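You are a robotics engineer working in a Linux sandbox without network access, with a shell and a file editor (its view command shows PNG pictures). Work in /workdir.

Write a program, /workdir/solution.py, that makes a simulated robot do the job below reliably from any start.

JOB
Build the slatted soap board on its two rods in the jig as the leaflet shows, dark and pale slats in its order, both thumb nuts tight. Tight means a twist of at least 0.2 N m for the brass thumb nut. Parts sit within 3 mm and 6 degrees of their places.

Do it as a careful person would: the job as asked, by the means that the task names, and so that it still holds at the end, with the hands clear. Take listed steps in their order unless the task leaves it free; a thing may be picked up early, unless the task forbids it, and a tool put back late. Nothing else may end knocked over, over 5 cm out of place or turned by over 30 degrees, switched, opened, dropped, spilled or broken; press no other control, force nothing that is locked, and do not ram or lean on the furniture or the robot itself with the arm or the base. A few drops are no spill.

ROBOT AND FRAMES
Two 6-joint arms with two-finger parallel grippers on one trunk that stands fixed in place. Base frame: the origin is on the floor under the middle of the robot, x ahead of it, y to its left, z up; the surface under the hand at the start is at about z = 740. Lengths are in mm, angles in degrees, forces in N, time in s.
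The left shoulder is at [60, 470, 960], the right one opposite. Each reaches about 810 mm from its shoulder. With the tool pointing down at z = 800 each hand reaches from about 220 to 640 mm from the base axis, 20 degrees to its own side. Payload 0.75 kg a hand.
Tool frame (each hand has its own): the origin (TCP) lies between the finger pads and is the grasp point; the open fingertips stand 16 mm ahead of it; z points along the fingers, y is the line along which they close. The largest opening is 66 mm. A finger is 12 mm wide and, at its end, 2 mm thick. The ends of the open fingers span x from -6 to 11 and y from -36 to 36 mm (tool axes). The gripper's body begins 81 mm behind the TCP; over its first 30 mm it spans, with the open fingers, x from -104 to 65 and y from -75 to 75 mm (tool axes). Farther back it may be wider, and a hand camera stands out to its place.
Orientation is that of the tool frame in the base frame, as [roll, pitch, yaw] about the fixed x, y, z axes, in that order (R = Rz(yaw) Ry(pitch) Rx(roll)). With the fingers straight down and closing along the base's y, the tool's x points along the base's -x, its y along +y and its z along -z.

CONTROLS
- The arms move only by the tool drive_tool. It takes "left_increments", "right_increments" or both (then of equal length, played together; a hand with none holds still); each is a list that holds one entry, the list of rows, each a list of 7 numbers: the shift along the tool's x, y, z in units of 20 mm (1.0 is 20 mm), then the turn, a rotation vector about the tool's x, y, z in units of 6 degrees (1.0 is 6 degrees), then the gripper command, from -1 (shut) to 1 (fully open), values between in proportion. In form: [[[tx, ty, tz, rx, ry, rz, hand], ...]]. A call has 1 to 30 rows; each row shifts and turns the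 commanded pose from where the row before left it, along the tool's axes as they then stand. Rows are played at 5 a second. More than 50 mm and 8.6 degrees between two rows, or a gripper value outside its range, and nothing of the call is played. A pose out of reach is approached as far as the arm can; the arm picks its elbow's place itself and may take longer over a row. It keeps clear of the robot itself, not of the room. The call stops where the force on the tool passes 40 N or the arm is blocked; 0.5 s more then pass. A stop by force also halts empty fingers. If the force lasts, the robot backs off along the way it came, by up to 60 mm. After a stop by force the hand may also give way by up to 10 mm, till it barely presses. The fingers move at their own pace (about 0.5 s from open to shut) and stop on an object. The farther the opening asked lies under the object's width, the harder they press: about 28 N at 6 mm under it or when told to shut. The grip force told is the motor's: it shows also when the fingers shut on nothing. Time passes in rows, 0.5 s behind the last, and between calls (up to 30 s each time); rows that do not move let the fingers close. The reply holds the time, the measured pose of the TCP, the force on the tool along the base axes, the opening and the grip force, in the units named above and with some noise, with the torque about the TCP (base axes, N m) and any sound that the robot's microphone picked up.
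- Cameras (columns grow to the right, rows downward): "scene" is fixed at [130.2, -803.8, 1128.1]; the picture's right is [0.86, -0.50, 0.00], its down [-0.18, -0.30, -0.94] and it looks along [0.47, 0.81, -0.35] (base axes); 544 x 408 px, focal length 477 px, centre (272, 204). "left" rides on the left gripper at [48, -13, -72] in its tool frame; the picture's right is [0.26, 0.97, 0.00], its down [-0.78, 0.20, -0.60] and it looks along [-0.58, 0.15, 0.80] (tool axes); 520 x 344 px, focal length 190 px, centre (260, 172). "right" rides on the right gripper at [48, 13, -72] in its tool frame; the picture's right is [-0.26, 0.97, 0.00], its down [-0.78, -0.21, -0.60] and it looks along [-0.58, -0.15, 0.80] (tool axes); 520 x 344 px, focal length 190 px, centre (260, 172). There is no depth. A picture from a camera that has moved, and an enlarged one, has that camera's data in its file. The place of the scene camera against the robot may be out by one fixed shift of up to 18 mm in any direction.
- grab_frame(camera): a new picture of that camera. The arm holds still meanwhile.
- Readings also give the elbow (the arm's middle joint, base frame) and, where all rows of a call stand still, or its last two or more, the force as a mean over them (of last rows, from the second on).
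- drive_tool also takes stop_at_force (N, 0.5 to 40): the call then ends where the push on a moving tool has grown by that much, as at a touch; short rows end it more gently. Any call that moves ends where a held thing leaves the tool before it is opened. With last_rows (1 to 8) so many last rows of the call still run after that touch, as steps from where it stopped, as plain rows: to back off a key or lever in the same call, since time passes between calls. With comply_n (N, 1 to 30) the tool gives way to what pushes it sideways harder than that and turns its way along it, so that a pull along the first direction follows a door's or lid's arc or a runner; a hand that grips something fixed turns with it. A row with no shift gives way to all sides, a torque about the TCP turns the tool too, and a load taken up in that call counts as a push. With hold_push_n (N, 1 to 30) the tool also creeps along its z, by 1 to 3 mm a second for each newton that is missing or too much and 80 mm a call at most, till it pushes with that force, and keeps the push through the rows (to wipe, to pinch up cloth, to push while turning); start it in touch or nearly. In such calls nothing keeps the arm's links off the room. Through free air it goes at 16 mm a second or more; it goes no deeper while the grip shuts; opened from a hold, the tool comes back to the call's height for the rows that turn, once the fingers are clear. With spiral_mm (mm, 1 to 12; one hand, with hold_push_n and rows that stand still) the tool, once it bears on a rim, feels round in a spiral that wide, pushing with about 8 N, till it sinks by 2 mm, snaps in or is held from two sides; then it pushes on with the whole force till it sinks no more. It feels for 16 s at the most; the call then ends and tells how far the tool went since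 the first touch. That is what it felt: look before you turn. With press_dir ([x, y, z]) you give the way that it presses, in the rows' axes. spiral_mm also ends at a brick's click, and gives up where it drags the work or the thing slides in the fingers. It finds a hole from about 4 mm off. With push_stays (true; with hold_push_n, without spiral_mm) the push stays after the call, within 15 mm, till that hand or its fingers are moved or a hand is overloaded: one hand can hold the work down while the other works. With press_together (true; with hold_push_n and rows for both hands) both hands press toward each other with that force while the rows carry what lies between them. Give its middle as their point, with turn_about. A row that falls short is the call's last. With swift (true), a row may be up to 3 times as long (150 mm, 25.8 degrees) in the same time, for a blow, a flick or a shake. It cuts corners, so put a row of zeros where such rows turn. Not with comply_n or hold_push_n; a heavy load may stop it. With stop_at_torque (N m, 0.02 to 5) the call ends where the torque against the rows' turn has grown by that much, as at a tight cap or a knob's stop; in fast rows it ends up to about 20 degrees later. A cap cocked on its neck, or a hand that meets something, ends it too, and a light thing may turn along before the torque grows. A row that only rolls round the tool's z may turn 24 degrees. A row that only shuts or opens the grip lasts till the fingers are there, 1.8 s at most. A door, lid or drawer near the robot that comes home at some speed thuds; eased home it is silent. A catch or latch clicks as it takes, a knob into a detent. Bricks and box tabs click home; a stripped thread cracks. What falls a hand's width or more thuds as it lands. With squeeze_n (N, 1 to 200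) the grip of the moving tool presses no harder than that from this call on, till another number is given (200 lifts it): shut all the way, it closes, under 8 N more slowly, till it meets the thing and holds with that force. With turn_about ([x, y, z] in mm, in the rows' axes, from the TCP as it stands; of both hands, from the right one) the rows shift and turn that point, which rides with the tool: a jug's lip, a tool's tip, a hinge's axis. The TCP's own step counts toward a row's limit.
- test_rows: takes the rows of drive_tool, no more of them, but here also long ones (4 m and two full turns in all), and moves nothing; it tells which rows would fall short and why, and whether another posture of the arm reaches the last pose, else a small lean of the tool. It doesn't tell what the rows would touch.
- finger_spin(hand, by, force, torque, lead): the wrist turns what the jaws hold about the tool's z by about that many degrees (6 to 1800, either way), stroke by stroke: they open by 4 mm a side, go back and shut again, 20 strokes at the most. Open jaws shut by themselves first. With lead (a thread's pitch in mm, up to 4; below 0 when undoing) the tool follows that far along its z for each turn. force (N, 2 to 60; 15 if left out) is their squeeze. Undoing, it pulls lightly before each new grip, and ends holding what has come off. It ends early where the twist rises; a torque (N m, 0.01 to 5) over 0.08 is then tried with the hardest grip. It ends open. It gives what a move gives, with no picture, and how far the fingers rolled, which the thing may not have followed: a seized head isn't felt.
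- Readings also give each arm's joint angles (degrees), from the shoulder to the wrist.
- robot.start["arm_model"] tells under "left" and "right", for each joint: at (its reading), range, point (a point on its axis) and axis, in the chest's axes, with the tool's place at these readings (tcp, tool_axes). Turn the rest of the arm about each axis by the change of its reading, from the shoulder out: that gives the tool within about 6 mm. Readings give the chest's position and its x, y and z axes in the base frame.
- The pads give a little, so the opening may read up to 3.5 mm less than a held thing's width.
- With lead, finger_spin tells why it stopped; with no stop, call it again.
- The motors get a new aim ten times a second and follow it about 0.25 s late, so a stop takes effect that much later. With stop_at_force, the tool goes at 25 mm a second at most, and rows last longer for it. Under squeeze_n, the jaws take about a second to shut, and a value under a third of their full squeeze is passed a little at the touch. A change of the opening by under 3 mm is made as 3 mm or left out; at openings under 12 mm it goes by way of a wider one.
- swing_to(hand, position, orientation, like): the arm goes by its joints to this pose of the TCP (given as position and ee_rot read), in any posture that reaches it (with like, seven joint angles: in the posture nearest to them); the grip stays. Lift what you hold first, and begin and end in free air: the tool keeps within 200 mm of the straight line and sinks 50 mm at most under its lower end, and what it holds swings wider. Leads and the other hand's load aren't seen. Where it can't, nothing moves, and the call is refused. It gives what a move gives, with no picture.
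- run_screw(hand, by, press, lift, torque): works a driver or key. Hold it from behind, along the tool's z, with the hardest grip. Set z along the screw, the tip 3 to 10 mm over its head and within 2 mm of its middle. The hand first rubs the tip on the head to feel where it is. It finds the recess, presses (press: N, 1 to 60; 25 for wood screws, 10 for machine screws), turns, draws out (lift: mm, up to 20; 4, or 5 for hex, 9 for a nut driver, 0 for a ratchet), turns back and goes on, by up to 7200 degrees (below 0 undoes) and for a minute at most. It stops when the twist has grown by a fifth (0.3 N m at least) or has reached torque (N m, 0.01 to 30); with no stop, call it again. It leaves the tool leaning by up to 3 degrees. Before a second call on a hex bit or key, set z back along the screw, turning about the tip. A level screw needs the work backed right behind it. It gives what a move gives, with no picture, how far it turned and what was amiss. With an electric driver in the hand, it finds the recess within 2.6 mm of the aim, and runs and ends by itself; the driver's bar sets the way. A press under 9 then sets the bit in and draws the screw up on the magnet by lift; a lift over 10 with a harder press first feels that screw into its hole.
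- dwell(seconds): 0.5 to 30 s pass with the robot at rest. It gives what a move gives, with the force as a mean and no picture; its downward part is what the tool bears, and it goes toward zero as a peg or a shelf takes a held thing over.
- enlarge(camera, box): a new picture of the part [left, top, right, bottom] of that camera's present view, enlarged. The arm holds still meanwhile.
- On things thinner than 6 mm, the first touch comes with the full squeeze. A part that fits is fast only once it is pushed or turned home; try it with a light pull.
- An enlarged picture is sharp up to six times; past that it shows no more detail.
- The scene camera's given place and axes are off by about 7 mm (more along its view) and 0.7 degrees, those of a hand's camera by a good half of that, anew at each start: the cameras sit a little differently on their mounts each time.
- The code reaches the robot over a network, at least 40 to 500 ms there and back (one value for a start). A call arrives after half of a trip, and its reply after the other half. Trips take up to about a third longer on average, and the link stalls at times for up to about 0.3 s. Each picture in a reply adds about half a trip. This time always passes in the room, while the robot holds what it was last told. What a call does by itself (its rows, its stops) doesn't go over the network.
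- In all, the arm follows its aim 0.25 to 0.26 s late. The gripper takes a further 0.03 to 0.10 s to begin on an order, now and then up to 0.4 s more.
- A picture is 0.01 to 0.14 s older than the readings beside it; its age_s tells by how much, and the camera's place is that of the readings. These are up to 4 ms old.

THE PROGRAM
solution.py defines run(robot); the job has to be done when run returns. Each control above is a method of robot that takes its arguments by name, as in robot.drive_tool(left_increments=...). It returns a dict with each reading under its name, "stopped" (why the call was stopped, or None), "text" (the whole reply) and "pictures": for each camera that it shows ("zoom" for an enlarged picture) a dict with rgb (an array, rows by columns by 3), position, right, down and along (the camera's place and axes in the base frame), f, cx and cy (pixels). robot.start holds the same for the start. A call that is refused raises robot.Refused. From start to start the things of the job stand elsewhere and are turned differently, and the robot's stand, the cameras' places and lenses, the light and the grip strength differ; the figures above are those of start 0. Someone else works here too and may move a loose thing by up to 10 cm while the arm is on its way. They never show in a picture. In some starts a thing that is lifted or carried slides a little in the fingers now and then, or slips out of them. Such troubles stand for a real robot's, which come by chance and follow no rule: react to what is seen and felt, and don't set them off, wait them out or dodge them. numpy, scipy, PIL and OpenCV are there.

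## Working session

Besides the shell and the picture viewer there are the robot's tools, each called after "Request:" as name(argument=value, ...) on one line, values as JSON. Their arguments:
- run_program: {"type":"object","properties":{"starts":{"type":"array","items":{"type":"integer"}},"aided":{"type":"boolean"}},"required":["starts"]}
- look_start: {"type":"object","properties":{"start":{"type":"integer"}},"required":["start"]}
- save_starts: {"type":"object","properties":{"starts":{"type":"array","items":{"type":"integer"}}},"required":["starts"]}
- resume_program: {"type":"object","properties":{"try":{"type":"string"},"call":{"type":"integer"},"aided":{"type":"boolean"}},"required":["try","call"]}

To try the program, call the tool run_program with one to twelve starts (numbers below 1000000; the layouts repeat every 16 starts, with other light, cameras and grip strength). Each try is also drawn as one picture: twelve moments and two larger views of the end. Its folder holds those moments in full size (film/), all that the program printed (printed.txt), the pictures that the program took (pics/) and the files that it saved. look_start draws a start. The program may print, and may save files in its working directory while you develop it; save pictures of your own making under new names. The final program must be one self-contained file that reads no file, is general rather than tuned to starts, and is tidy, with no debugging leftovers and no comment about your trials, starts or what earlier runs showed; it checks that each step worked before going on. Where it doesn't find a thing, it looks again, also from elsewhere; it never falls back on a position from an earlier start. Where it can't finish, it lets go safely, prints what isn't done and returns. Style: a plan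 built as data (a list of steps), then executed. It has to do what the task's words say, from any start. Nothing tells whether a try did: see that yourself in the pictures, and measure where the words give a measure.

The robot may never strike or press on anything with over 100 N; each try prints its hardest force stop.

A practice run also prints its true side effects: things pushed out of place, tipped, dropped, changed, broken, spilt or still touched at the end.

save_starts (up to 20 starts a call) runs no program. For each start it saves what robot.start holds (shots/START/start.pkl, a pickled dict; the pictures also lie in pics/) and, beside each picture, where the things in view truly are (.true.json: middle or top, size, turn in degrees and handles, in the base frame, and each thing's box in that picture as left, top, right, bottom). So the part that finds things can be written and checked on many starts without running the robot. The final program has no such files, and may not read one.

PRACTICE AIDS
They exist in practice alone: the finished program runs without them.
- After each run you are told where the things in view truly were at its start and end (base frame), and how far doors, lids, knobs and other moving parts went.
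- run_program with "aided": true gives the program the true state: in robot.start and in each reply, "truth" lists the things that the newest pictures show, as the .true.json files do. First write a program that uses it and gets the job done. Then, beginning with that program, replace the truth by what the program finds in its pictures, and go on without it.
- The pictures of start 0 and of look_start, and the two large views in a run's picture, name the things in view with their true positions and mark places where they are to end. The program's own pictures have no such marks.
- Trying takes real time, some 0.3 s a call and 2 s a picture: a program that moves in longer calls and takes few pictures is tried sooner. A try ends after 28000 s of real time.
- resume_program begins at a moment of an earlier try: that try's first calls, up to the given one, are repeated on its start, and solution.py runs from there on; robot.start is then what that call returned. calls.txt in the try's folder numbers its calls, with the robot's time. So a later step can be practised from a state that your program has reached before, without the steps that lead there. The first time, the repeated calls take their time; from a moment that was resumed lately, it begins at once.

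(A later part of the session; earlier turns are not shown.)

```bash
cd /workdir; cat src/20_vision*; cat src/40_parts*
```

```text
# ---------------------------------------------------------------------------------------------
# Pictures and edges

(ANY, TEAL, NOT_TEAL, WOOD, NOT_WOOD, LIGHT, BLACK, NOT_BLACK, BARE, DULL, GREY, WARM,
 DARKER, BRIGHTER) = range(14)
MAT_COLOUR = np.array([123.0, 156.0, 156.0])


def chroma(rgb):
    """Red and blue against green, on a log scale, and the brightness."""
    rgb = rgb + 6.0
    return np.log(rgb[..., 0] / rgb[..., 1]), np.log(rgb[..., 2] / rgb[..., 1]), rgb.mean(-1)


def colour_classes(rgb):
    """For each colour, whether it belongs to each of the classes above (last axis)."""
    red, blue, level = chroma(rgb)
    teal = (red < -0.125) & (level > 30)
    wood = (red - blue > 0.29) & (red > -0.06)
    warm = ~teal & (red - blue > np.where(level > 190, 0.05, 0.16))
    plain = ~teal & ~wood
    black = plain & (level < 100)
    return np.stack([level > 0, teal, ~teal, wood, ~wood, plain & (level > 95), black, ~black,
                     plain & (level > 55), plain & (level < 135), plain,
                     warm, level > 0, level > 0], -1)


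def white_balance(data):
    """Gains that give the mat its usual colour in a camera's pictures."""
    rgb = cv2.blur(np.asarray(data["rgb"], np.float32), (5, 5))
    red, blue, level = chroma(rgb)
    teal = (red < -0.11) & (np.abs(blue) < 0.12) & (level > 70)
    return MAT_COLOUR / np.percentile(rgb[teal], 60, axis=0) if teal.sum() > 500 else np.ones(3)


class Picture:
    """One picture; `camera` is the best known pose of its camera in the jig's frame."""

    def __init__(self, data, hand=None, gains=1.0):
        self.hand = hand
        self.rgb = cv2.GaussianBlur(np.asarray(data["rgb"] * gains, np.float32), (0, 0), 0.6)
        self.f, self.centre = float(data["f"]), np.array([data["cx"], data["cy"]], float)
        u, _, v = np.linalg.svd(np.column_stack([data["right"], data["down"], data["along"]]))
        self.told = pose(data["position"], u @ v)
        self.camera = self.told
        self.hidden = np.zeros(self.rgb.shape[:2], np.uint8)
        self.size = np.array(self.rgb.shape[1::-1])
        self.blockers = []          # boxes that hide what lies behind them

    def local(self, points):
        return (np.asarray(points, float) - self.camera[:3, 3]) @ self.camera[:3, :3]

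    def project(self, points):
        local = self.local(points)
        return self.centre + self.f * local[..., :2] / np.maximum(local[..., 2:], 1.0)

    def sample(self, pixels, image=None):
        grid = np.clip(pixels - 0.5, -5, 5000).astype(np.float32)
        image = self.rgb if image is None else image
        return cv2.remap(image, grid[..., 0], grid[..., 1], cv2.INTER_LINEAR,
                         borderMode=cv2.BORDER_REPLICATE)

    def shows(self, pixels, border=3):
        """Whether pixels lie in the picture and not behind the hand or its load."""
        inside = np.all((pixels > border) & (pixels < self.size - border), -1)
        index = np.clip(pixels, 0, self.size - 1).astype(int)
        return inside & (self.hidden[index[..., 1], index[..., 0]] == 0)

    def visible(self, edges):
        """Those of the edge samples that the picture should show."""
        edges = edges[self.shows(self.project(edges[:, :3]))]
        if not self.blockers:
            return edges
        frames, halves = map(np.array, zip(*self.blockers))
        eyes = carry(inverse(frames), self.camera[None, :3, 3])
        rays = carry(inverse(frames), edges[:, :3]) - eyes + 1e-9
        near, far = np.sort([(side * halves[:, None] - eyes) / rays for side in (-1, 1)], axis=0)
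        return edges[~np.any(np.maximum(near.max(-1), 0) < np.minimum(far.min(-1), 0.99), axis=0)]

    def outline(self, points, margin=0):
        """Mask of the convex outline of the points."""
        mask = np.zeros_like(self.hidden)
        points = points[self.local(points)[:, 2] > 3]
        if len(points) > 2:
            hull = cv2.convexHull(np.clip(self.project(points) - 0.5, -2e4, 2e4)
                                  .round().astype(np.int32))
            cv2.fillConvexPoly(mask, hull, 1)
            if margin:
                cv2.polylines(mask, [hull], True, 1, 2 * int(margin) + 1)
        return mask


def edge_line(a, b, outward, inner, outer, step=5.0):
    """Samples of a straight edge.  A row holds point, tangent, outward way and two classes."""
    a, b = np.asarray(a, float), np.asarray(b, float)
    count = max(2, int(np.linalg.norm(b - a) / step))
    rows = np.empty((count, 11))
    rows[:, :3] = a + (b - a) * ((np.arange(count) + 0.5) / count)[:, None]
    rows[:, 3:6], rows[:, 6:9], rows[:, 9:] = unit(b - a), outward, (inner, outer)
    return rows


def edge_ring(centre, radius, inner, outer, count=40):
    """Samples of a circle about the z axis."""
    angle = np.arange(count) * 2 * np.pi / count
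    radial = np.column_stack([np.cos(angle), np.sin(angle), 0 * angle])
    return np.column_stack([centre + radius * radial, np.cross(Z, radial), radial,
                            np.tile((inner, outer), (count, 1))])


def edges_in(frame, edges):
    out = edges.copy()
    out[:, :3] = carry(frame, edges[:, :3])
    out[:, 3:6], out[:, 6:9] = edges[:, 3:6] @ frame[:3, :3].T, edges[:, 6:9] @ frame[:3, :3].T
    return out


def box_outline(low, high, eye, inner, outer, sides=range(4), inset=2.0, step=5.0, near=True):
    """The level edges of an upright box that bound it as seen from the eye."""
    rows = []
    for side in sides:
        axis, other, top = side // 2, 1 - side // 2, side % 2
        outward = np.eye(3)[axis] * (1 if top else -1)
        a, b = np.zeros(3), np.zeros(3)
        a[axis] = b[axis] = (high if top else low)[axis]
        a[other], b[other] = low[other] + inset, high[other] - inset
        facing = (eye - a) @ outward > 0
        a[2] = b[2] = low[2] if facing and near else high[2]
        if not facing:
            rows.append(edge_line(a, b, outward, inner, outer, step))
        elif near:
            rows.append(edge_line(a, b, outward, inner, outer, step))
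        else:
            rows.append(edge_line(a, b, outward, inner, ANY, step))
    return np.vstack(rows)


def edge_normals(picture, edges):
    """Where the edge samples should show, with their tangents and outward normals there."""
    points = edges[:, :3]
    pixels = picture.project(points)
    tangent = unit(picture.project(points + 0.1 * edges[:, 3:6]) - pixels)
    normal = tangent[:, ::-1] * [-1, 1]
    outward = picture.project(points + 0.1 * edges[:, 6:9]) - pixels
    return pixels, tangent, normal * np.sign(np.sum(outward * normal, 1))[:, None]


def edge_offsets(picture, edges, reach):
    """Pixels from each sample to the step in colour across it; NaN where there is none."""
    pixels, tangent, normal = edge_normals(picture, edges)
    each, reach = np.arange(len(edges)), reach[:, None]
    steps = np.arange(-int(2 * reach.max()) - 6, int(2 * reach.max()) + 7) / 2
    lines = pixels[:, None] + normal[:, None] * steps[:, None]
    colours = sum(picture.sample(lines + side * tangent[:, None]) for side in (-1, 0, 1)) / 3
    slope = np.pad(np.linalg.norm(colours[:, 2:] - colours[:, :-2], axis=-1), ((0, 0), (1, 1)))
    classes = colour_classes(colours)
    inner, outer = (classes[each, :, edges[:, k].astype(int)] for k in (9, 10))
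    sense = 1.0 * (edges[:, 10:] == BRIGHTER) - (edges[:, 10:] == DARKER)
    rise = np.mean(colours[:, 10:] - colours[:, :-10], -1)
    least = np.clip(2 + colours[:, 5:-5].mean(-1) / 16, 3, 7)
    peak = np.zeros(slope.shape, bool)
    peak[:, 5:-5] = (inner[:, :-10] & outer[:, 10:] & (sense * rise >= 0) & (slope[:, 5:-5] > least)
                     & (slope[:, 5:-5] >= slope[:, 4:-6]) & (slope[:, 5:-5] >= slope[:, 6:-4]))
    score = (peak & (np.abs(steps) <= reach)) * np.sqrt(slope) * np.exp(-(steps / reach) ** 2)
    best = np.clip(score.argmax(1), 1, len(steps) - 2)
    before, at, after = (slope[each, best + k] for k in (-1, 0, 1))
    offset = steps[best] + 0.25 * (before - after) / np.minimum(before - 2 * at + after, -1e-6)
    return np.where(score.max(1) > 0, offset, np.nan)


def edge_slopes(picture, edges, pivot):
    """Pixels that each sample moves along its normal for a shift and a turn about the pivot."""
    normal, local = edge_normals(picture, edges)[2], picture.local(edges[:, :3])
    depth = np.maximum(local[:, 2:], 1.0)
    slope = np.hstack([normal / depth, -np.sum(normal * local[:, :2], 1)[:, None] / depth ** 2])
    slope = picture.f * slope @ picture.camera[:3, :3].T
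    return np.hstack([slope, np.radians(np.cross(edges[:, :3] - pivot, slope))])


@dataclass
class Sight:
    """Edges of one rigid thing in one picture, and how the unknowns of a fit move them."""
    picture: Picture
    edges: np.ndarray
    pivot: np.ndarray
    motion: np.ndarray              # shift and turn about the pivot for each unknown
    worth: float = 40.0             # the samples count as so many independent ones at most
    mistakable: float = np.inf      # mm to the next edge that looks alike


def fit_edges(prior, cover, observe, guess=None, rounds=7):
    """Unknowns that bring the edges given by observe(unknowns) onto those in the pictures.

    Returns the unknowns, their covariance and, for each sight, how many samples fit of how many.
    """
    state, doubt = (prior.copy(), cover) if guess is None else (guess, cover / 4)
    known = np.linalg.inv(cover)
    for _ in range(rounds):
        rows, counts = [np.zeros((0, len(prior) + 3))], []
        for sight in observe(state):
            picture, edges = sight.picture, sight.edges
            edges = edges[picture.local(edges[:, :3])[:, 2] > 15]
            slopes = edge_slopes(picture, edges, sight.pivot) @ sight.motion
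            spread = np.sqrt(np.sum(slopes @ doubt * slopes, 1))
            sure = spread * picture.local(edges[:, :3])[:, 2] / picture.f < sight.mistakable / 3
            total, edges, slopes, spread = len(edges), edges[sure], slopes[sure], spread[sure]
            if not len(edges):
                counts.append((0, total))
                continue
            grain = np.sqrt(max(picture.f / 200, 1))
            offsets = edge_offsets(picture, edges, np.minimum(2.5 * spread + 2 * grain, 45))
            found = np.column_stack([slopes, offsets, 0.6 * (spread + grain), np.full(
                len(edges), min(1, sight.worth / len(edges)) / grain ** 2)])
            rows.append(found[np.isfinite(offsets)])
            counts.append((int(np.sum(np.abs(offsets) < 1.2 * grain)), total))
        rows = np.vstack(rows)
        slopes, offsets, scale, share = rows[:, :-3], *rows[:, -3:].T
        step, information = np.zeros(len(prior)), known
        for widening in (3, 2, 1.5, 1, 1):
            weight = share / 0.3 / (1 + ((offsets - slopes @ step) / scale / widening) ** 2) ** 2
            information = known + slopes.T @ (slopes * (weight / np.maximum(scale, 1) ** 2)[:, None])
            step = np.linalg.solve(information, known @ (prior - state)
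                                   + slopes.T @ (weight / np.maximum(scale, 1) ** 2 * offsets))
        state = state + step
        doubt = 0.3 * doubt + 0.7 * np.linalg.inv(information)
    return state, np.linalg.inv(information), np.array(counts)


def best_fit(prior, cover, observe, good=0.8, tries=6):
    """Like fit_edges, but from several starting points if too few of the samples fit."""
    fits, chance = [], np.random.default_rng(1)
    for k in range(tries):
        guess = prior + np.linalg.cholesky(cover) @ chance.normal(size=len(prior)) if k else None
        state, left, counts = fit_edges(prior, cover, observe, guess)
        strain = (state - prior) @ np.linalg.solve(cover, state - prior)
        fits.append((counts[:, 0].sum() - strain, state, left, counts))
        if counts[:, 0].sum() >= good * counts[:, 1].sum():
            break
    return max(fits, key=lambda fit: fit[0])[1:]


# ---------------------------------------------------------------------------------------------
# The parts and how they are found


def cylinder_edges(radius, low, high, eye, inner, outer, count=36, step=2.0):
    """Outline of a cylinder about the z axis, as seen from the eye."""
    rows, distance = [], np.hypot(eye[0], eye[1])
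    for height, cap_shows in ((high, eye[2] > high), (low, eye[2] < low)):
        ring = edge_ring(height * Z, radius, inner, outer, count)
        rows.append(ring[(ring[:, 6:9] @ eye > radius) != cap_shows])
    if distance > 1.5 * radius:
        for side in (-1, 1):
            out = spin(2, side * np.degrees(np.arccos(radius / distance))) @ unit(eye * [1, 1, 0])
            rows.append(edge_line(radius * out + low * Z, radius * out + high * Z, out, inner,
                                  outer, step))
    return np.vstack(rows)


def hole_edges(centre, radius, around, within=ANY, count=16):
    ring = edge_ring(centre, radius, around, within, count)
    ring[:, 6:9] *= -1
    return ring


def spacer_edges(eye, close):
    """Outline of a spacer and, in a close view, the rim of its face and both ends of its bore."""
    radius, half = ROUND["spacer"]
    if not close:
        return cylinder_edges(radius, -half, half, eye, DULL, ANY)
    face = half * np.sign(eye[2]) * Z
    rim, bore = edge_ring(face, radius, GREY, ANY, 36), hole_edges(-0.86 * face, 3.75, ANY, BRIGHTER)
    rays = (eye - bore[:, :3]) / (eye[2] - bore[:, 2:3])
    through = np.linalg.norm((bore[:, :3] + 1.72 * face[2] * rays)[:, :2], axis=1) < 3.2
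    rows = [cylinder_edges(radius, -half, half, eye, GREY, ANY), rim[rim[:, 6:9] @ eye > radius]]
    if abs(unit(eye)[2]) > 0.4:
        rows += [hole_edges(face, 4.55, GREY, DARKER, 24), bore[through]]
    return np.vstack(rows)


def handle_edges(eye):
    """Outline of the handle, its holes and, seen from above its middle, the ends of its bar."""
    rows, (foot, low), (bar, high) = [], HANDLE_LINE[-1], HANDLE_LINE[3]
    for side in (-1, 1):
        y, sink = side * HANDLE_HALF_WIDTH, HANDLE_THICK * (side * eye[1] > HANDLE_HALF_WIDTH)
        rows += [edge_line([a[0], y, a[1] - sink], [b[0], y, b[1] - sink], side * Y, GREY, ANY, 3.0)
                 for a, b in zip(HANDLE_LINE, HANDLE_LINE[1:])]
        ends = [(foot, low - HANDLE_THICK * (side * eye[0] > foot))] + [(bar, high)] * int(abs(eye[0]) < 35)
        rows += [edge_line([side * x, -7, z], [side * x, 7, z], side * X, GREY, ANY, 1.2) for x, z in ends]
        rows.append(hole_edges([side * HOLE_AT, 0, HANDLE_THICK], HOLE_RADIUS + 0.3, GREY))
    return np.vstack(rows)


def box_corners(half):
    return np.array([[x, y, z] for x in (-1, 1) for y in (-1, 1) for z in (-1, 1)]) * half


@dataclass(eq=False)
class Part:
    """A part.  Its z runs through its holes, its x along a slat or the handle."""
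    kind: str                       # "spacer", "nut", "slat" or "handle"
    frame: np.ndarray
    shade: str = ""                 # of a slat: "dark" or "pale"
    awkward: bool = False           # whether it was last found to lie badly for the hands
    faint: bool = False             # whether it may be a shadow only
    inspected: bool = False         # whether it has been seen from close by
    out_of_way: bool = False        # whether it is settled that it may lie here while the stack grows
    edgewise: bool = False          # whether a slat was found on its narrow side

    @property
    def centre(self):
        return self.frame[:3, 3]

    @property
    def width(self):
        return 2 * (SLAT[2] if self.edgewise else HALF_WIDTH[self.kind])

    def own_holes(self):
        """The lower ends of the holes, in the part's own frame."""
        places = [0.0] if self.kind in ROUND else [-HOLE_AT, HOLE_AT]
        return np.array([[x, 0.0, UNDERSIDE[self.kind]] for x in places])

    def holes(self):
        return carry(self.frame, self.own_holes())

    def own_edges(self, eye, focal=0.0):
        """Edges seen from the eye, in the part's own frame."""
        close = focal > 2 * np.linalg.norm(eye)
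        if self.kind == "spacer":
            return spacer_edges(eye, close)
        if self.kind == "nut":
            radius, half = ROUND["nut"]
            if close and abs(unit(eye)[2]) > 0.4:
                return edge_ring(half * np.sign(eye[2]) * Z, NUT_FACE, NOT_TEAL, ANY, 60)
            return cylinder_edges(radius - 0.4, NUT_COLLAR - half, half, eye, WOOD, NOT_WOOD)
        if self.kind == "slat":
            rows = [box_outline(-SLAT, SLAT, eye, WARM, ANY, (2, 3), 3, 4, False),
                    box_outline(-SLAT, SLAT, eye, WARM, ANY, (0, 1), 2, 1.5, False)]
            if abs(eye[2]) > 30:
                rows += [hole_edges([side * HOLE_AT, 0, np.sign(eye[2]) * SLAT[2]], HOLE_RADIUS, WARM, DARKER,
                                    32 if close else 12) for side in (-1, 1)]
            return np.vstack(rows)
        return handle_edges(eye)

    def own_boxes(self):
        """Boxes that fill the part, each a frame and half sizes, in the part's own frame."""
        if self.kind == "slat":
            return [(pose(), SLAT)]
        if self.kind in ROUND:
            return [(pose(), np.array(ROUND[self.kind])[[0, 0, 1]])]
        boxes = []
        for a, b in zip(HANDLE_LINE, HANDLE_LINE[1:]):
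            (x, z), (run, rise) = (a + b) / 2, b - a
            boxes.append((pose([x, 0, z], spin(1, -np.degrees(np.arctan2(rise, run))))
                          @ pose(-HANDLE_THICK / 2 * Z),
                          np.array([np.hypot(run, rise) / 2, HANDLE_HALF_WIDTH, HANDLE_THICK / 2])))
        return boxes

    def boxes(self):
        return [(self.frame @ frame, half) for frame, half in self.own_boxes()]

    def bulk(self):
        """Boxes that a hand keeps out of: the part with some air, and the room under the handle's bar."""
        bar, high = HANDLE_LINE[3]
        under = [(self.frame @ pose(high / 2 * Z), np.array([bar, HANDLE_HALF_WIDTH, high / 2]))]
        return [(frame, half + [1.5, 1.5, 0]) for frame, half in self.boxes() + under * (self.kind == "handle")]

    def outline(self, picture, margin=0):
        if self.kind in ROUND:
            radius, half = ROUND[self.kind]
            rims = [edge_ring(z * Z, radius, ANY, ANY, 16)[:, :3] for z in (-half, half)]
            return picture.outline(carry(self.frame, np.vstack(rims)), margin)
        return boxes_outline(picture, self.boxes(), margin)


def boxes_outline(picture, boxes, margin=0):
    mask = np.zeros_like(picture.hidden)
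    for frame, half in boxes:
        mask |= picture.outline(carry(frame, box_corners(half)), margin)
    return mask


def fit_part(part, pictures, cover, tries=3):
    """The part's best pose near its given one, and the share of its edges that then fit.

    cover is the covariance of its shift along, and its turn about, its own axes.
    """
    def observe(step):
        frame = part.frame @ nudged(pose(), step)
        return [Sight(picture, picture.visible(edges_in(frame, part.own_edges(carry(
            inverse(frame), picture.camera[:3, 3]), picture.f))), frame[:3, 3],
            np.kron(np.eye(2), part.frame[:3, :3]), worth=60) for picture in pictures]

    step, _, counts = best_fit(np.zeros(6), cover, observe, tries=tries)
    fitting, total = counts.sum(0)
    return part.frame @ nudged(pose(), step), fitting / max(total, 20)


def find_tip(picture, near):
    """Where a picture shows the bright flat end of a rod, about a point; None if it does not."""
    span = np.arange(-40, 41) * 0.15
    centres, score = near + np.dstack(np.meshgrid(span, span, [0.0], indexing="ij")), 0.0
    for out in edge_ring(0 * Z, 1.0, ANY, ANY, 16)[:, :3]:
        inner, outer = (picture.sample(picture.project(centres + radius * out)).mean(-1)
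                        for radius in (1.5, 2.3))
        score = score + np.tanh((inner - outer) / 30) / 16
    score *= picture.shows(picture.project(centres))
    best = centres[np.unravel_index(score.argmax(), score.shape)]
    weight = np.maximum(score - 0.8 * score.max(), 0) * (np.linalg.norm(centres - best, axis=-1) < 1)
    return np.tensordot(weight / weight.sum(), centres, 2) if score.max() > 0.45 else None


def mat_border(point):
    """How far a point lies outside the mat (below 0 inside), and the way out from there."""
    middle, corner = (MAT_LOW + MAT_HIGH) / 2, 12.0
    beyond = np.abs(point[:2] - middle) - (MAT_HIGH - MAT_LOW) / 2 + corner
    out = np.maximum(beyond, 0) if beyond.max() > 0 else 1.0 * (beyond == beyond.max())
    return (np.linalg.norm(np.maximum(beyond, 0)) + min(beyond.max(), 0) - corner,
            np.r_[unit(out * np.sign(point[:2] - middle)), 0])


def resting_poses(part, doubt):
    """Ways in which a part can rest about where it is: pairs of a pose and its spread."""
    if part.centre[2] > ROD_TOP - 30:
        return [(part.frame, [doubt, doubt, 1.5, 2.0, 1.0, doubt / 2])]
    outside, out = mat_border(part.centre)
    if part.kind in ROUND:
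        radius, half = ROUND[part.kind]
        ways = [(MAT_Z, 0, 1.0)] if outside < 5 else []
        if outside > -4:
            ways += [(TABLE_Z, 0, 1.0), (TABLE_Z, 33, 9.0), (TABLE_Z, 90, 6.0)]
        poses = []
        for level, lean, play in ways:
            height = level + radius * np.sin(np.radians(lean)) + half * np.cos(np.radians(lean))
            axes = spin(2, np.degrees(np.arctan2(out[1], out[0]))) @ spin(1, lean)
            poses.append((pose([*part.centre[:2], height], axes), [doubt] * 3 + [play, play, 0.1]))
        return poses
    along = unit(part.frame[:3, 0] * [1, 1, 0])
    axes = np.column_stack([along, np.cross(Z, along), Z])
    lift = SLAT[2] if part.kind == "slat" else 0.0
    poses = [(pose([*part.centre[:2], MAT_Z + lift], axes), [doubt, doubt, 0.7, 0.5, 0.2, doubt / 2])]
    if part.kind == "slat" and outside > -6:
        poses = (poses if outside < 6 else []) + [
            (pose([*part.centre[:2], TABLE_Z + lift], axes), [doubt, doubt, 0.7, 0.5, 0.2, doubt / 2]),
            (pose([*part.centre[:2], MAT_Z + lift - 3], axes), [doubt, doubt, 2.5, 12, 1.5, doubt / 2])]
    return poses


def tumbled_poses(part, doubt):
    """Ways to rest after a fall: a spacer on its side, a slat on its side or across something."""
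    if part.kind == "spacer" and mat_border(part.centre)[0] < 0:
        return [(pose([*part.centre[:2], MAT_Z + ROUND["spacer"][0]], spin(2, heading) @ spin(1, 90)),
                 [doubt] * 3 + [12.0, 1.0, 0.1]) for heading in range(0, 180, 30)]
    if part.kind == "slat":
        flat = resting_poses(part, doubt)[0][0]
        edgewise = flat @ pose((SLAT[1] - SLAT[2]) * Z, spin(0, 90))
        return [(edgewise, [doubt, 0.7, doubt, 0.5, doubt / 2, 0.2])] + [
            (flat @ pose(SLAT[2] * Z, spin(1, pitch)), [doubt + 2, doubt + 2, 6.0, 8.0, 2.5, doubt / 2])
            for pitch in (-5, 0, 5)]
    return []


def settle_part(part, pictures, doubt):
    """Fits a lying part to the pictures in each way that it can rest; returns the share that fits."""
    fits = []
    for poses, odds in ((resting_poses(part, doubt), 0.0), (tumbled_poses(part, doubt), 0.12)):
        if max((share for share, _ in fits), default=0.0) > 0.8:
            break
        for k, (frame, spread) in enumerate(poses):
            cover = np.diag(np.square(spread))
            if part.kind in ROUND:
                cover[:3, :3] = frame[:3, :3].T @ np.diag([doubt, doubt, 0.7]) ** 2 @ frame[:3, :3]
            frame, share = fit_part(Part(part.kind, frame), pictures, cover)
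            fits.append((share - (odds or 0.02 * k), frame))
    share, part.frame = max(fits, key=lambda fit: fit[0])
    if mat_border(part.centre)[0] < -6 and part.centre[2] + UNDERSIDE[part.kind] < MAT_Z - 1.5:
        part.frame = resting_poses(part, doubt)[0][0]       # nothing lies sunk into the mat
    part.edgewise = part.kind == "slat" and abs(part.frame[2, 1]) > 0.7
    return share


class Floor:
    """Maps of the mat and its surroundings, as the pictures show them on a level plane."""

    CELL, BORDER, LEVEL = 2.0, 130.0, MAT_Z + 10.0

    def __init__(self, pictures, known):
        axes = [np.arange(low - self.BORDER, high + self.BORDER, self.CELL)
                for low, high in zip(MAT_LOW, MAT_HIGH)]
        self.grid = np.stack(np.meshgrid(*axes, indexing="ij"), -1)
        points = np.dstack([self.grid, np.full(self.grid.shape[:2], self.LEVEL)])
        self.views = []
        for picture in pictures:
            pixels, steep = picture.project(points), unit(picture.camera[:3, 3] - points)[..., 2]
            seen = picture.shows(pixels) & (picture.local(points)[..., 2] > 30) & (steep > 0.5)
            self.views.append((picture, pixels, colour_classes(picture.sample(pixels)),
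                               (seen * steep ** 4).astype(np.float32)))
        self.explain(known)

    def explain(self, boxes):
        """Leaves what shows these boxes out of all later maps."""
        for picture, pixels, _, weight in self.views:
            weight *= picture.sample(pixels, boxes_outline(picture, boxes, 1)) == 0

    def share(self, colour, margin):
        """How far each place up to a margin outside the mat shows a class of colours."""
        total = sum(classes[..., colour] * weight for _, _, classes, weight in self.views)
        inside = np.all((self.grid > MAT_LOW - margin) & (self.grid < MAT_HIGH + margin), -1)
        inside &= self.grid[..., 0] > TABLE_FRONT + 14
        return total * inside / (sum(view[3] for view in self.views) + np.float32(0.01))

    def best_strip(self, share, length, width):
        """Score and pose of the strip that best covers a colour and has none of it beside it."""
        small = cv2.resize(share, None, fx=0.5, fy=0.5, interpolation=cv2.INTER_AREA)
        size, best = int(np.hypot(*small.shape)), (0.0, None)
        cells, middle = np.array([length, width]) / (2 * self.CELL), np.array(small.shape) / 2 - 0.5
        for heading in np.arange(0, 180, 2.5):
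            axes = spin(2, heading)
            place = np.column_stack([axes[:2, :2], middle - axes[:2, :2] @ [size / 2, size / 2]])
            turned = cv2.warpAffine(small, place[::-1], (size, size),
                                    flags=cv2.INTER_LINEAR | cv2.WARP_INVERSE_MAP)
            inner, wider = (cv2.blur(turned, tuple(int(n) | 1 for n in cells + more))
                            for more in ((0, -1), (6, 7)))
            _, score, _, peak = cv2.minMaxLoc(1.5 * inner - wider)
            if score > best[0]:
                index = 2 * (place @ [*peak, 1]) + 0.5
                best = (score, pose([*(self.grid[0, 0] + self.CELL * index), MAT_Z], axes))
        return best

    def discs(self, share, radius):
        """Places where a disc covers a colour and has none of it around it, best first."""
        away = self.CELL * np.hypot(*np.mgrid[-11:12, -11:12])
        inner, ring = away < radius - 1.5, (away > radius + 5) & (away < radius + 10)
        score = cv2.filter2D(share, -1, (inner / inner.sum() - ring / ring.sum()).astype(np.float32))
        peaks = (score > 0.4) & (score >= cv2.dilate(score, np.ones((9, 9))))
        return self.grid[peaks][np.argsort(-score[peaks])]


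def best_views(part, pictures, count=2):
    """The pictures that show most of a part, and from nearest."""
    def merit(picture):
        edges = edges_in(part.frame, part.own_edges(300 * Z))
        return ((len(picture.visible(edges)) / len(edges)) ** 2 * picture.f
                / np.linalg.norm(part.centre - picture.camera[:3, 3]) ** 2)

    return sorted(pictures, key=merit, reverse=True)[:count]


def slat_shade(part, pictures):
    """Dark or pale, by the colour of the slat's top."""
    points = carry(part.frame, [[x, 0, 0] for x in range(-85, 86, 5)]) + SLAT[2] * Z
    colours = np.vstack([picture.sample(picture.project(points)[None])[0][
        picture.shows(picture.project(points))] for picture in pictures])
    return "dark" if np.median(chroma(colours)[0]) > 0.22 else "pale"


def candidates(floor, kind, margin):
    """Rough poses at which the maps suggest a part of a kind, the likeliest first.

    Round parts are sought up to a margin outside the mat.
    """
    if kind in ROUND:
        radius, half = ROUND[kind]
        for place in floor.discs(floor.share(WOOD if kind == "nut" else DULL, margin), radius):
            if np.any(place < CLUTTER):
                yield pose([*place, MAT_Z + half])
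        return
    for _ in range(8 if kind == "slat" else 3):
        score, frame = (floor.best_strip(floor.share(NOT_TEAL, -6), 214, 18) if kind == "handle" else
                        floor.best_strip(np.maximum(floor.share(WARM, -6), floor.share(WOOD, 100)), 260, 24))
        if score < 0.4:
            return
        yield frame


def find_parts(pictures, fixed, margin):
    """All loose parts that the pictures show; fixed holds the boxes of the jig and its stack."""
    parts = []
    for kind in ("slat", "handle", "nut", "spacer"):
        floor = Floor(pictures, fixed + [box for part in parts for box in part.boxes()])
        for frame in candidates(floor, kind, margin):
            part = Part(kind, frame)
            views = best_views(part, pictures)
            share = settle_part(part, views, 2.5 if kind in ROUND else 5.0)
            if (share > (0.48 if kind in ROUND and mat_border(part.centre)[0] < 40 else 0.55)
                    and all(np.linalg.norm(part.centre - other.centre) > 14 for other in parts)):
                part.shade = slat_shade(part, views) if kind == "slat" else ""
                part.faint = kind == "spacer" and share < 0.65
                parts.append(part)
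            floor.explain(part.boxes())
    return parts
```

```bash
cd /workdir; cat src/90_job*; cat src/60_cell*
```

```text
# ---------------------------------------------------------------------------------------------
# The job

SLAT_ORDER = ("pale", "dark", "dark", "pale", "dark")       # on the dark slat that lies in the jig


def assembly():
    """The parts in their seats, in the leaflet's order."""
    parts, level, across = [], MAT_Z + HEIGHT["slat"], spin(2, 90)
    layers = [layer for shade in SLAT_ORDER for layer in (("spacer", ""), ("slat", shade))]
    for kind, shade in layers + [("handle", ""), ("nut", "")]:
        for y in ROD_Y.values() if kind in ROUND else [0.0]:
            parts.append(Part(kind, pose([0, y, level - UNDERSIDE[kind]], across), shade))
        level += HEIGHT[kind]
    return parts


def from_jig(part):
    return np.hypot(part.centre[0], max(abs(part.centre[1]) - SLAT[0], 0))


def look_around(cell):
    cell.survey()


def bring_out(cell, part, seat, stack=None):
    """Lays a part down where it is handy for its seat; returns whether there was a way."""
    move = plan_shift(cell, part, seat.frame, stack)
    if move:
        take(cell, move)
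        shift(cell, move)
    return bool(move)


def clear_jig(cell):
    """Moves the parts aside that the growing stack would shut in."""
    seats = assembly()
    for part in sorted(cell.loose, key=lambda part: (cell.misgivings(part), from_jig(part))):
        if part.out_of_way or from_jig(part) > 150 or cell.misgivings(part) > 2:
            continue
        last = max(k for k, seat in enumerate(seats) if seat.kind == part.kind)
        later = copy(cell)
        later.stack = seats[:last]
        move = plan_threading(later, part, seats[last].frame)
        if not move or (from_jig(part) < 90 and not move.handy):
            bring_out(cell, part, seats[last], later.stack)
        part.out_of_way = True


def fetch(cell, seat):
    """Takes a part for a seat; one that lies awkwardly is first laid down at a better place."""
    parts = [part for part in cell.loose if (part.kind, part.shade) == (seat.kind, seat.shade)]
    parts.sort(key=lambda part: (cell.misgivings(part), part.awkward, from_jig(part)))
    for _, alike in groupby(parts, cell.misgivings):
        moves = {}
        for part in alike:
            move = moves[part] = plan_threading(cell, part, seat.frame)
            part.awkward = not (move and move.handy)
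            if not part.awkward:
                take(cell, move)
                return move
        for part, move in moves.items():
            if bring_out(cell, part, seat):
                move = plan_threading(cell, part, seat.frame)
            if move:
                take(cell, move)
                return move
    raise Missing(f"no {seat.kind} is to be had")


def fit(cell, seat):
    if cell.threaded:
        confirm_seat(cell)
        return
    clear_jig(cell)
    if seat.kind == "nut":
        start_nut(cell, fetch(cell, seat))
    else:
        thread(cell, fetch(cell, seat), seat.frame)


def tighten(cell, seat):
    nut = min(cell.stack, key=lambda part: (part.kind != "nut", np.linalg.norm(part.centre - seat.centre)))
    turn_tight(cell, plan_strokes(cell, nut, seat.frame), seat.frame)


def retire(cell):
    for hand in cell.arms:
        cell.park(hand)


def empty_hands(cell):
    """Lays down what the hands hold and draws them back from what they have lost."""
    for arm in cell.arms.values():
        move = holds(arm) and plan_laying(cell, arm)
        if move:
            shift(cell, move)
        elif arm.load:
            let_go(arm)


@dataclass
class Step:
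    text: str
    action: object
    arguments: tuple = ()
    attempts: int = 10
    vital: bool = True              # whether the later steps depend on it


def steps_for(seat):
    rod = {y: f"the {side} rod" for side, y in ROD_Y.items()}.get(seat.centre[1], "both rods")
    if seat.kind == "nut":
        return [Step(f"put a thumb nut on {rod}", fit, (seat,)),
                Step(f"turn the thumb nut on {rod} tight", tighten, (seat,), 6, False)]
    name = f"{seat.shade} {seat.kind}".strip()
    return [Step(f"put a {name} on {rod} at {seat.centre[2]:.0f} mm", fit, (seat,))]


PLAN = [Step("find the parts", look_around),
        Step("move aside what the stack would shut in", clear_jig, (), 6, False),
        *chain(*map(steps_for, assembly())),
        Step("make sure that the first thumb nut has stayed tight", tighten, (assembly()[-2],), 6, False),
        Step("draw the hands clear", retire)]


def carry_out(cell, step):
    """Tries a step until it has worked; returns whether it has."""
    for _ in range(step.attempts):
        try:
            if cell.unsure:
                empty_hands(cell)
                cell.survey()
            step.action(cell, *step.arguments)
            return True
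        except Exception as trouble:
            print(f"{step.text}: {trouble}")
            cell.unsure |= not isinstance(trouble, Reconsider)
    return False


def run(robot):
    cell, undone = Cell(robot), []
    for index, step in enumerate(PLAN):
        if carry_out(cell, step):
            continue
        if step.vital:
            undone += PLAN[index:-1]
            for ending in (empty_hands, retire):
                with suppress(Exception):
                    ending(cell)
            break
        undone.append(step)
    print("Not done: " + "; ".join(step.text for step in undone) if undone else
          "The soap board is built and both thumb nuts are tight.")


# ---------------------------------------------------------------------------------------------
# The workplace

SURVEY = {"right": [(-40, -260), (-205, -250), (-190, -30), (5, -20)],
          "left": [(-30, 300), (-200, 310), (-90, 440)]}
OUTSKIRTS = [(-90, -440), (75, -330)]   # from where the right hand sees the table beside the mat
SURVEY_HEIGHT, SURVEY_ASIDE = 942.0, [(-5, -35), (0, 0), (-20, 30)]
PARKING = {"right": (-60.0, -400.0, 980.0), "left": (-60.0, 380.0, 980.0)}


class Cell:
    """The robot and all that is known of its workplace."""

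    def __init__(self, robot):
        self.robot, self.calibration = robot, Calibration(robot.start)
        self.arms = {hand: Arm(self, hand) for hand in SHOULDER}
        self.loose, self.stack, self.surveys = [], [], 0
        self.threaded = None        # a part that was let go on the rods and is yet to be checked
        self.unsure = False         # whether things may lie otherwise than listed
        self.setbacks = []          # where a part could not be taken, by which hand and from which way
        for hand in ("right", "left"):
            self.arms[hand].read(robot.start)
            self.interpret(hand, robot.start["pictures"][hand])

    def call(self, name, **arguments):
        try:
            reply = getattr(self.robot, name)(**arguments)
        except self.robot.Refused as refusal:
            for arm in self.arms.values():
                arm.command = None
            raise Trouble(f"{name} was refused: {refusal}") from refusal
        if "left_position" in reply:
            self.reply = reply
            for arm in self.arms.values():
                arm.read(reply)
        return reply

    # --- What is where

    def risk(self, move):
        """Lists a grasp as a setback, which is to be struck off when it has worked."""
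        self.setbacks.append((move.part.centre.copy(), move.arm.hand, (move.taken @ move.style)[:3, 2]))

    def failed_grasps(self, part):
        return [(hand, way) for place, hand, way in self.setbacks if np.linalg.norm(place - part.centre) < 15]

    def misgivings(self, part):
        return len(self.failed_grasps(part)) + 2 * part.faint

    def lacks_parts(self):
        kinds = [part.kind for part in self.loose + self.stack if not part.faint]
        return any(kinds.count(kind) < count for kind, count in PART_COUNT.items())

    def rod_boxes(self):
        return [upright_box([-ROD_RADIUS, y - ROD_RADIUS, MAT_Z], [ROD_RADIUS, y + ROD_RADIUS, ROD_TOP])
                for y in ROD_Y.values()]

    def jig_boxes(self):
        return [upright_box([-RAIL[0], -RAIL[1], MAT_Z], [*RAIL, JIG_TOP]),
                upright_box([-STOP[0], -STOP[2], MAT_Z], [STOP[0], STOP[2], JIG_TOP]),
                upright_box([-SLAT[1], -SLAT[0], MAT_Z], [SLAT[1], SLAT[0], MAT_Z + 2 * SLAT[2]])]

    def stack_boxes(self, skip=()):
        return [box for part in self.stack if part not in skip for box in part.boxes()]

    def room_boxes(self):
        """The table, the mat, the leaflet and the robot's own stand."""
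        stand, half = upright_box([-300, -700, 0], [STAND_FRONT, 700, STAND_TOP])
        return [upright_box([TABLE_FRONT, -900, 680], [700, 900, TABLE_Z]),
                upright_box([*MAT_LOW, 700], [*MAT_HIGH, MAT_Z]),
                (pose([LEAFLET_FRONT, 0, TABLE_Z], spin(1, 12)) @ pose([60, 10, 160]),
                 np.array([60.0, 250.0, 160.0])),
                (inverse(self.calibration.jig()) @ stand, half)]

    def arm_boxes(self, arm):
        """Boxes about an arm's hand, forearm and load."""
        tool, opening = arm.tool(), arm.opening / 2 + 22
        points = carry(inverse(self.calibration.jig()), linkage(arm.hand, arm.q)[0])
        along = unit(points[3] - points[2])
        across = unit(np.cross(along, Z))
        boxes = [(pose(points[2:4].mean(0), np.column_stack([along, across, np.cross(along, across)])),
                  np.array([FOREARM / 2 + 30, 38, 38]))]
        for low, high in (([-28, -opening, -78], [29, opening, 16]), ([-25, -77, -104], [70, 77, -72]),
                          ([-116, -30, -200], [35, 30, -95])):
            frame, half = upright_box(low, high)
            boxes.append((tool @ frame, half))
        return boxes + (arm.load.boxes() if arm.load else [])

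    def obstacles(self, arm, skip=(), alone=False):
        """All that an arm can hit; alone leaves out the other arm, which can make way."""
        loose = [box for part in self.loose if part not in skip for box in part.bulk()]
        other = [(frame, half + 12) for frame, half in self.arm_boxes(self.arms[OTHER[arm.hand]])]
        return (self.room_boxes() + self.jig_boxes() + self.rod_boxes() + self.stack_boxes(skip)
                + loose + ([] if alone else other))

    def clearance(self, arm, q, opening, boxes, load=False):
        """Least distance of the arm in each posture, with or without its load, from the boxes."""
        tools, spheres = arm.tool(q), hand_spheres(arm.hand, opening)
        if load and arm.load:
            held = part_spheres(arm.load)
            spheres = np.vstack([spheres, np.column_stack([carry(arm.grip, held[:, :3]), held[:, 3]])])
        joints = carry(inverse(self.calibration.jig()), linkage(arm.hand, q)[0])
        forearm = np.linspace(joints[:, 2], joints[:, 3], 8, axis=1)
        return distances(np.hstack([carry(tools, spheres[:, :3]), forearm]),
                         np.r_[spheres[:, 3], np.full(8, 38.0)], boxes)

    # --- Looking

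    def landmarks(self, eye):
        slats = [MAT_Z] + [part.centre[2] - SLAT[2] for part in self.stack if part.kind == "slat"]
        low = np.array([-SLAT[1], -SLAT[0], MAT_Z])
        base = box_outline(low, -low * [1, 1, 0] + (MAT_Z + 2 * SLAT[2]) * Z, eye, WOOD, NOT_WOOD,
                           (0, 1), 3, 4, False)
        return [(mat_edges(eye), np.inf), (jig_edges(eye), 16.0)] + [(base, 20.0)] * (len(slats) == 1)

    def cover_up(self, picture):
        """Mask of what may stand before the landmarks."""
        arm = self.arms[picture.hand]
        boxes = self.arm_boxes(self.arms[OTHER[arm.hand]]) + self.rod_boxes()
        mask = boxes_outline(picture, boxes, 2)
        for part in self.loose + self.stack + [arm.load] * bool(arm.load):
            mask |= part.outline(picture, 3)
        return mask

    def interpret(self, hand, data):
        arm, picture = self.arms[hand], Picture(data, hand, self.calibration.gains[hand])
        self.calibration.absorb(picture, arm.q, arm.opening, self.landmarks, self.cover_up)
        arm.q = picture.q
        arm.carry_load()
        picture.hidden |= boxes_outline(picture, self.arm_boxes(self.arms[OTHER[hand]])[:4])
        picture.blockers = self.jig_boxes() + self.rod_boxes() + [
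            box for part in self.stack if part.kind == "slat" for box in part.boxes()]
        return picture

    def view(self, hand):
        """A stand-in for the picture that a hand's camera would take now."""
        picture = Picture(self.robot.start["pictures"][hand])
        picture.camera = self.arms[hand].tool() @ self.calibration.mount(hand)
        return picture

    def look(self, hand, at=None, zoom=3.0):
        """A picture from a hand's camera, enlarged about a point if one is given."""
        if at is None:
            return self.interpret(hand, self.call("grab_frame", camera=hand)["pictures"][hand])
        whole = self.view(hand)
        size = np.round(whole.size / zoom)
        corner = np.clip(np.round(whole.project(at) - size / 2), 0, whole.size - size)
        box = [int(value) for value in (*corner, *(corner + size))]
        return self.interpret(hand, self.call("enlarge", camera=hand, box=box)["pictures"]["zoom"])

    def gaze(self, hand, points, whole=True, tip=None):
        """Pictures of a hand's camera: the whole view and enlarged ones of those points that it shows.

        If the last of them shows the tip of the given rod, that sharpens the calibration.
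        """
        pictures, view = [self.look(hand)] if whole else [], self.view(hand)
        for point in points:
            if view.local(point)[2] > 30 and view.shows(view.project(point), 12):
                zoom = np.clip(np.linalg.norm(view.local(point)) / 38, 3.0, 6.0)
                pictures.append(self.look(hand, point, zoom))
        if tip is not None and len(pictures) > whole:
            seen = find_tip(pictures[-1], tip)
            if seen is not None and np.linalg.norm(seen - tip) < 2.5:
                self.calibration.pin(pictures[-1], seen, tip)
                self.arms[hand].carry_load()
        for picture in pictures:
            picture.camera = pictures[-1].camera
        return pictures

    # --- Getting about

    def choose(self, arm, tools, cost, opening, boxes, air, load=False):
        """The cheapest row of tool poses that the arm can follow with enough air.

        Returns its index and its first posture, or None.
        """
        q = np.concatenate([arm.joints(tools, way * np.ones(6)) for way in (1, -1)])
        cost = np.tile(cost, 2) + effort(q) + np.nan_to_num(np.abs(q[:, 0] - arm.q).max(-1)) / 150
        order = np.argsort(cost)[:min(np.isfinite(cost).sum(), 800)]
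        for first in range(0, len(order), 20):
            batch = order[first:first + 20]
            gaps = self.clearance(arm, q[batch].reshape(-1, 6), opening, boxes, load)
            clear = batch[np.all(gaps.reshape(len(batch), -1) > air, axis=1)]
            if len(clear):
                return clear[0] % len(tools), q[clear[0], 0]
        return None

    def travel(self, arm, goal, opening=None, lead=(), pace=44.0):
        """Takes the arm to a posture, after the lead, over all that stands in the way."""
        if not np.isfinite(goal).all():
            raise Trouble(f"the {arm.hand} arm does not reach that far")
        start, boxes = lead[-1] if len(lead) else arm.q, self.obstacles(arm)
        narrower = opening is not None and opening < arm.opening - 10
        if narrower and self.clearance(arm, goal[None], arm.opening, boxes)[0] < 8:
            arm.set_jaws(opening)
        wide = max(arm.opening, opening or 0)
        paths = [np.vstack([up, arch(up[-1], down[-1], lift), down[::-1]])
                 for up in arm.climbs(start) for down in arm.climbs(goal)
                 for lift in (0, 5, 10, 16, 24, 34, 45)]
        paths.sort(key=lambda path: arm.lengths(path)[-1])
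        ends, best = self.clearance(arm, np.array([start, goal]), wide, boxes, True), (-np.inf, None)
        for path in map(kept_bent, chain(paths, detours(start, goal))):
            along = arm.lengths(path)
            needed = np.minimum(np.minimum(ends[0] - 1 + along / 4, ends[1] - 1 + (along[-1] - along) / 4), 14)
            gaps = self.clearance(arm, path, wide, boxes, True)
            overlap = max(min(*ends, 1) - 1 - gaps.min(), 0)
            spare = min(np.min(gaps - needed) - 4 * overlap, 2 * (outreach(path).min() - 90))
            best = max(best, (spare, path), key=lambda option: option[0])
            if spare >= 0:
                break
        if best[0] < -13:
            raise Trouble(f"no free way for the {arm.hand} arm")
        for side, leg in groupby(np.vstack([*lead, best[1]]), lambda q: np.sign(q[4])):
            leg = np.array(list(leg))
            if side and side * arm.q[4] < BENT / 3:
                arm.swing(leg[0])
            if side:
                arm.go(leg, pace, opening=opening)

    def hover(self, arm, point, heading, opening=None):
        """Puts the fingertips at about a point, with the camera looking down."""
        options = np.array([(heading + aside, tilt, rise) for aside in range(-75, 76, 15)
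                            for tilt in (20, 28, 36, 44) for rise in (0, 30)])
        tools = pose(point + options[:, 2:] * Z, leaning(options[:, 0], options[:, 1])) @ pose(-PINCH)
        cost = ((options[:, 0] - heading) / 40) ** 2 + ((options[:, 1] - 36) / 14) ** 2 + options[:, 2] / 30
        best = self.choose(arm, tools[:, None], cost, OPEN, self.obstacles(arm), 12.0, True)
        if best is None:
            raise Trouble(f"the {arm.hand} arm cannot hover there")
        self.travel(arm, best[1], opening)

    def park(self, hand):
        if self.arms[hand].tool()[1, 3] / PARKING[hand][1] < 0.8:
            self.hover(self.arms[hand], np.array(PARKING[hand]), 0)

    def make_way(self, arm, tools):
        """Parks the other arm if it is near any of the tool poses that this one is to take."""
        other = self.arms[OTHER[arm.hand]]
        side = np.sign(PARKING[other.hand][1])
        if side * other.tool()[1, 3] < max(side * tool[1, 3] for tool in tools) + 220:
            self.park(other.hand)

    def look_from(self, hand, places):
        """Pictures from over the places, which are slightly other ones in each survey."""
        self.park(OTHER[hand])
        aside, pictures = SURVEY_ASIDE[self.surveys % len(SURVEY_ASIDE)], []
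        for place in places:
            self.hover(self.arms[hand], np.r_[np.add(place, aside), SURVEY_HEIGHT], 0, OPEN)
            pictures.append(self.look(hand))
        return pictures

    def survey(self):
        """Lists the loose parts anew: those on the mat and, if some are lacking, those around it too."""
        fixed = self.jig_boxes() + self.rod_boxes() + self.stack_boxes()
        self.surveys += 1
        pictures = self.look_from("left", SURVEY["left"]) + self.look_from("right", SURVEY["right"])
        self.loose, self.unsure = find_parts(pictures, fixed, 38), False
        if self.lacks_parts():
            with suppress(Trouble):
                pictures += self.look_from("right", OUTSKIRTS)
            self.loose = find_parts(pictures, fixed, 120)
```

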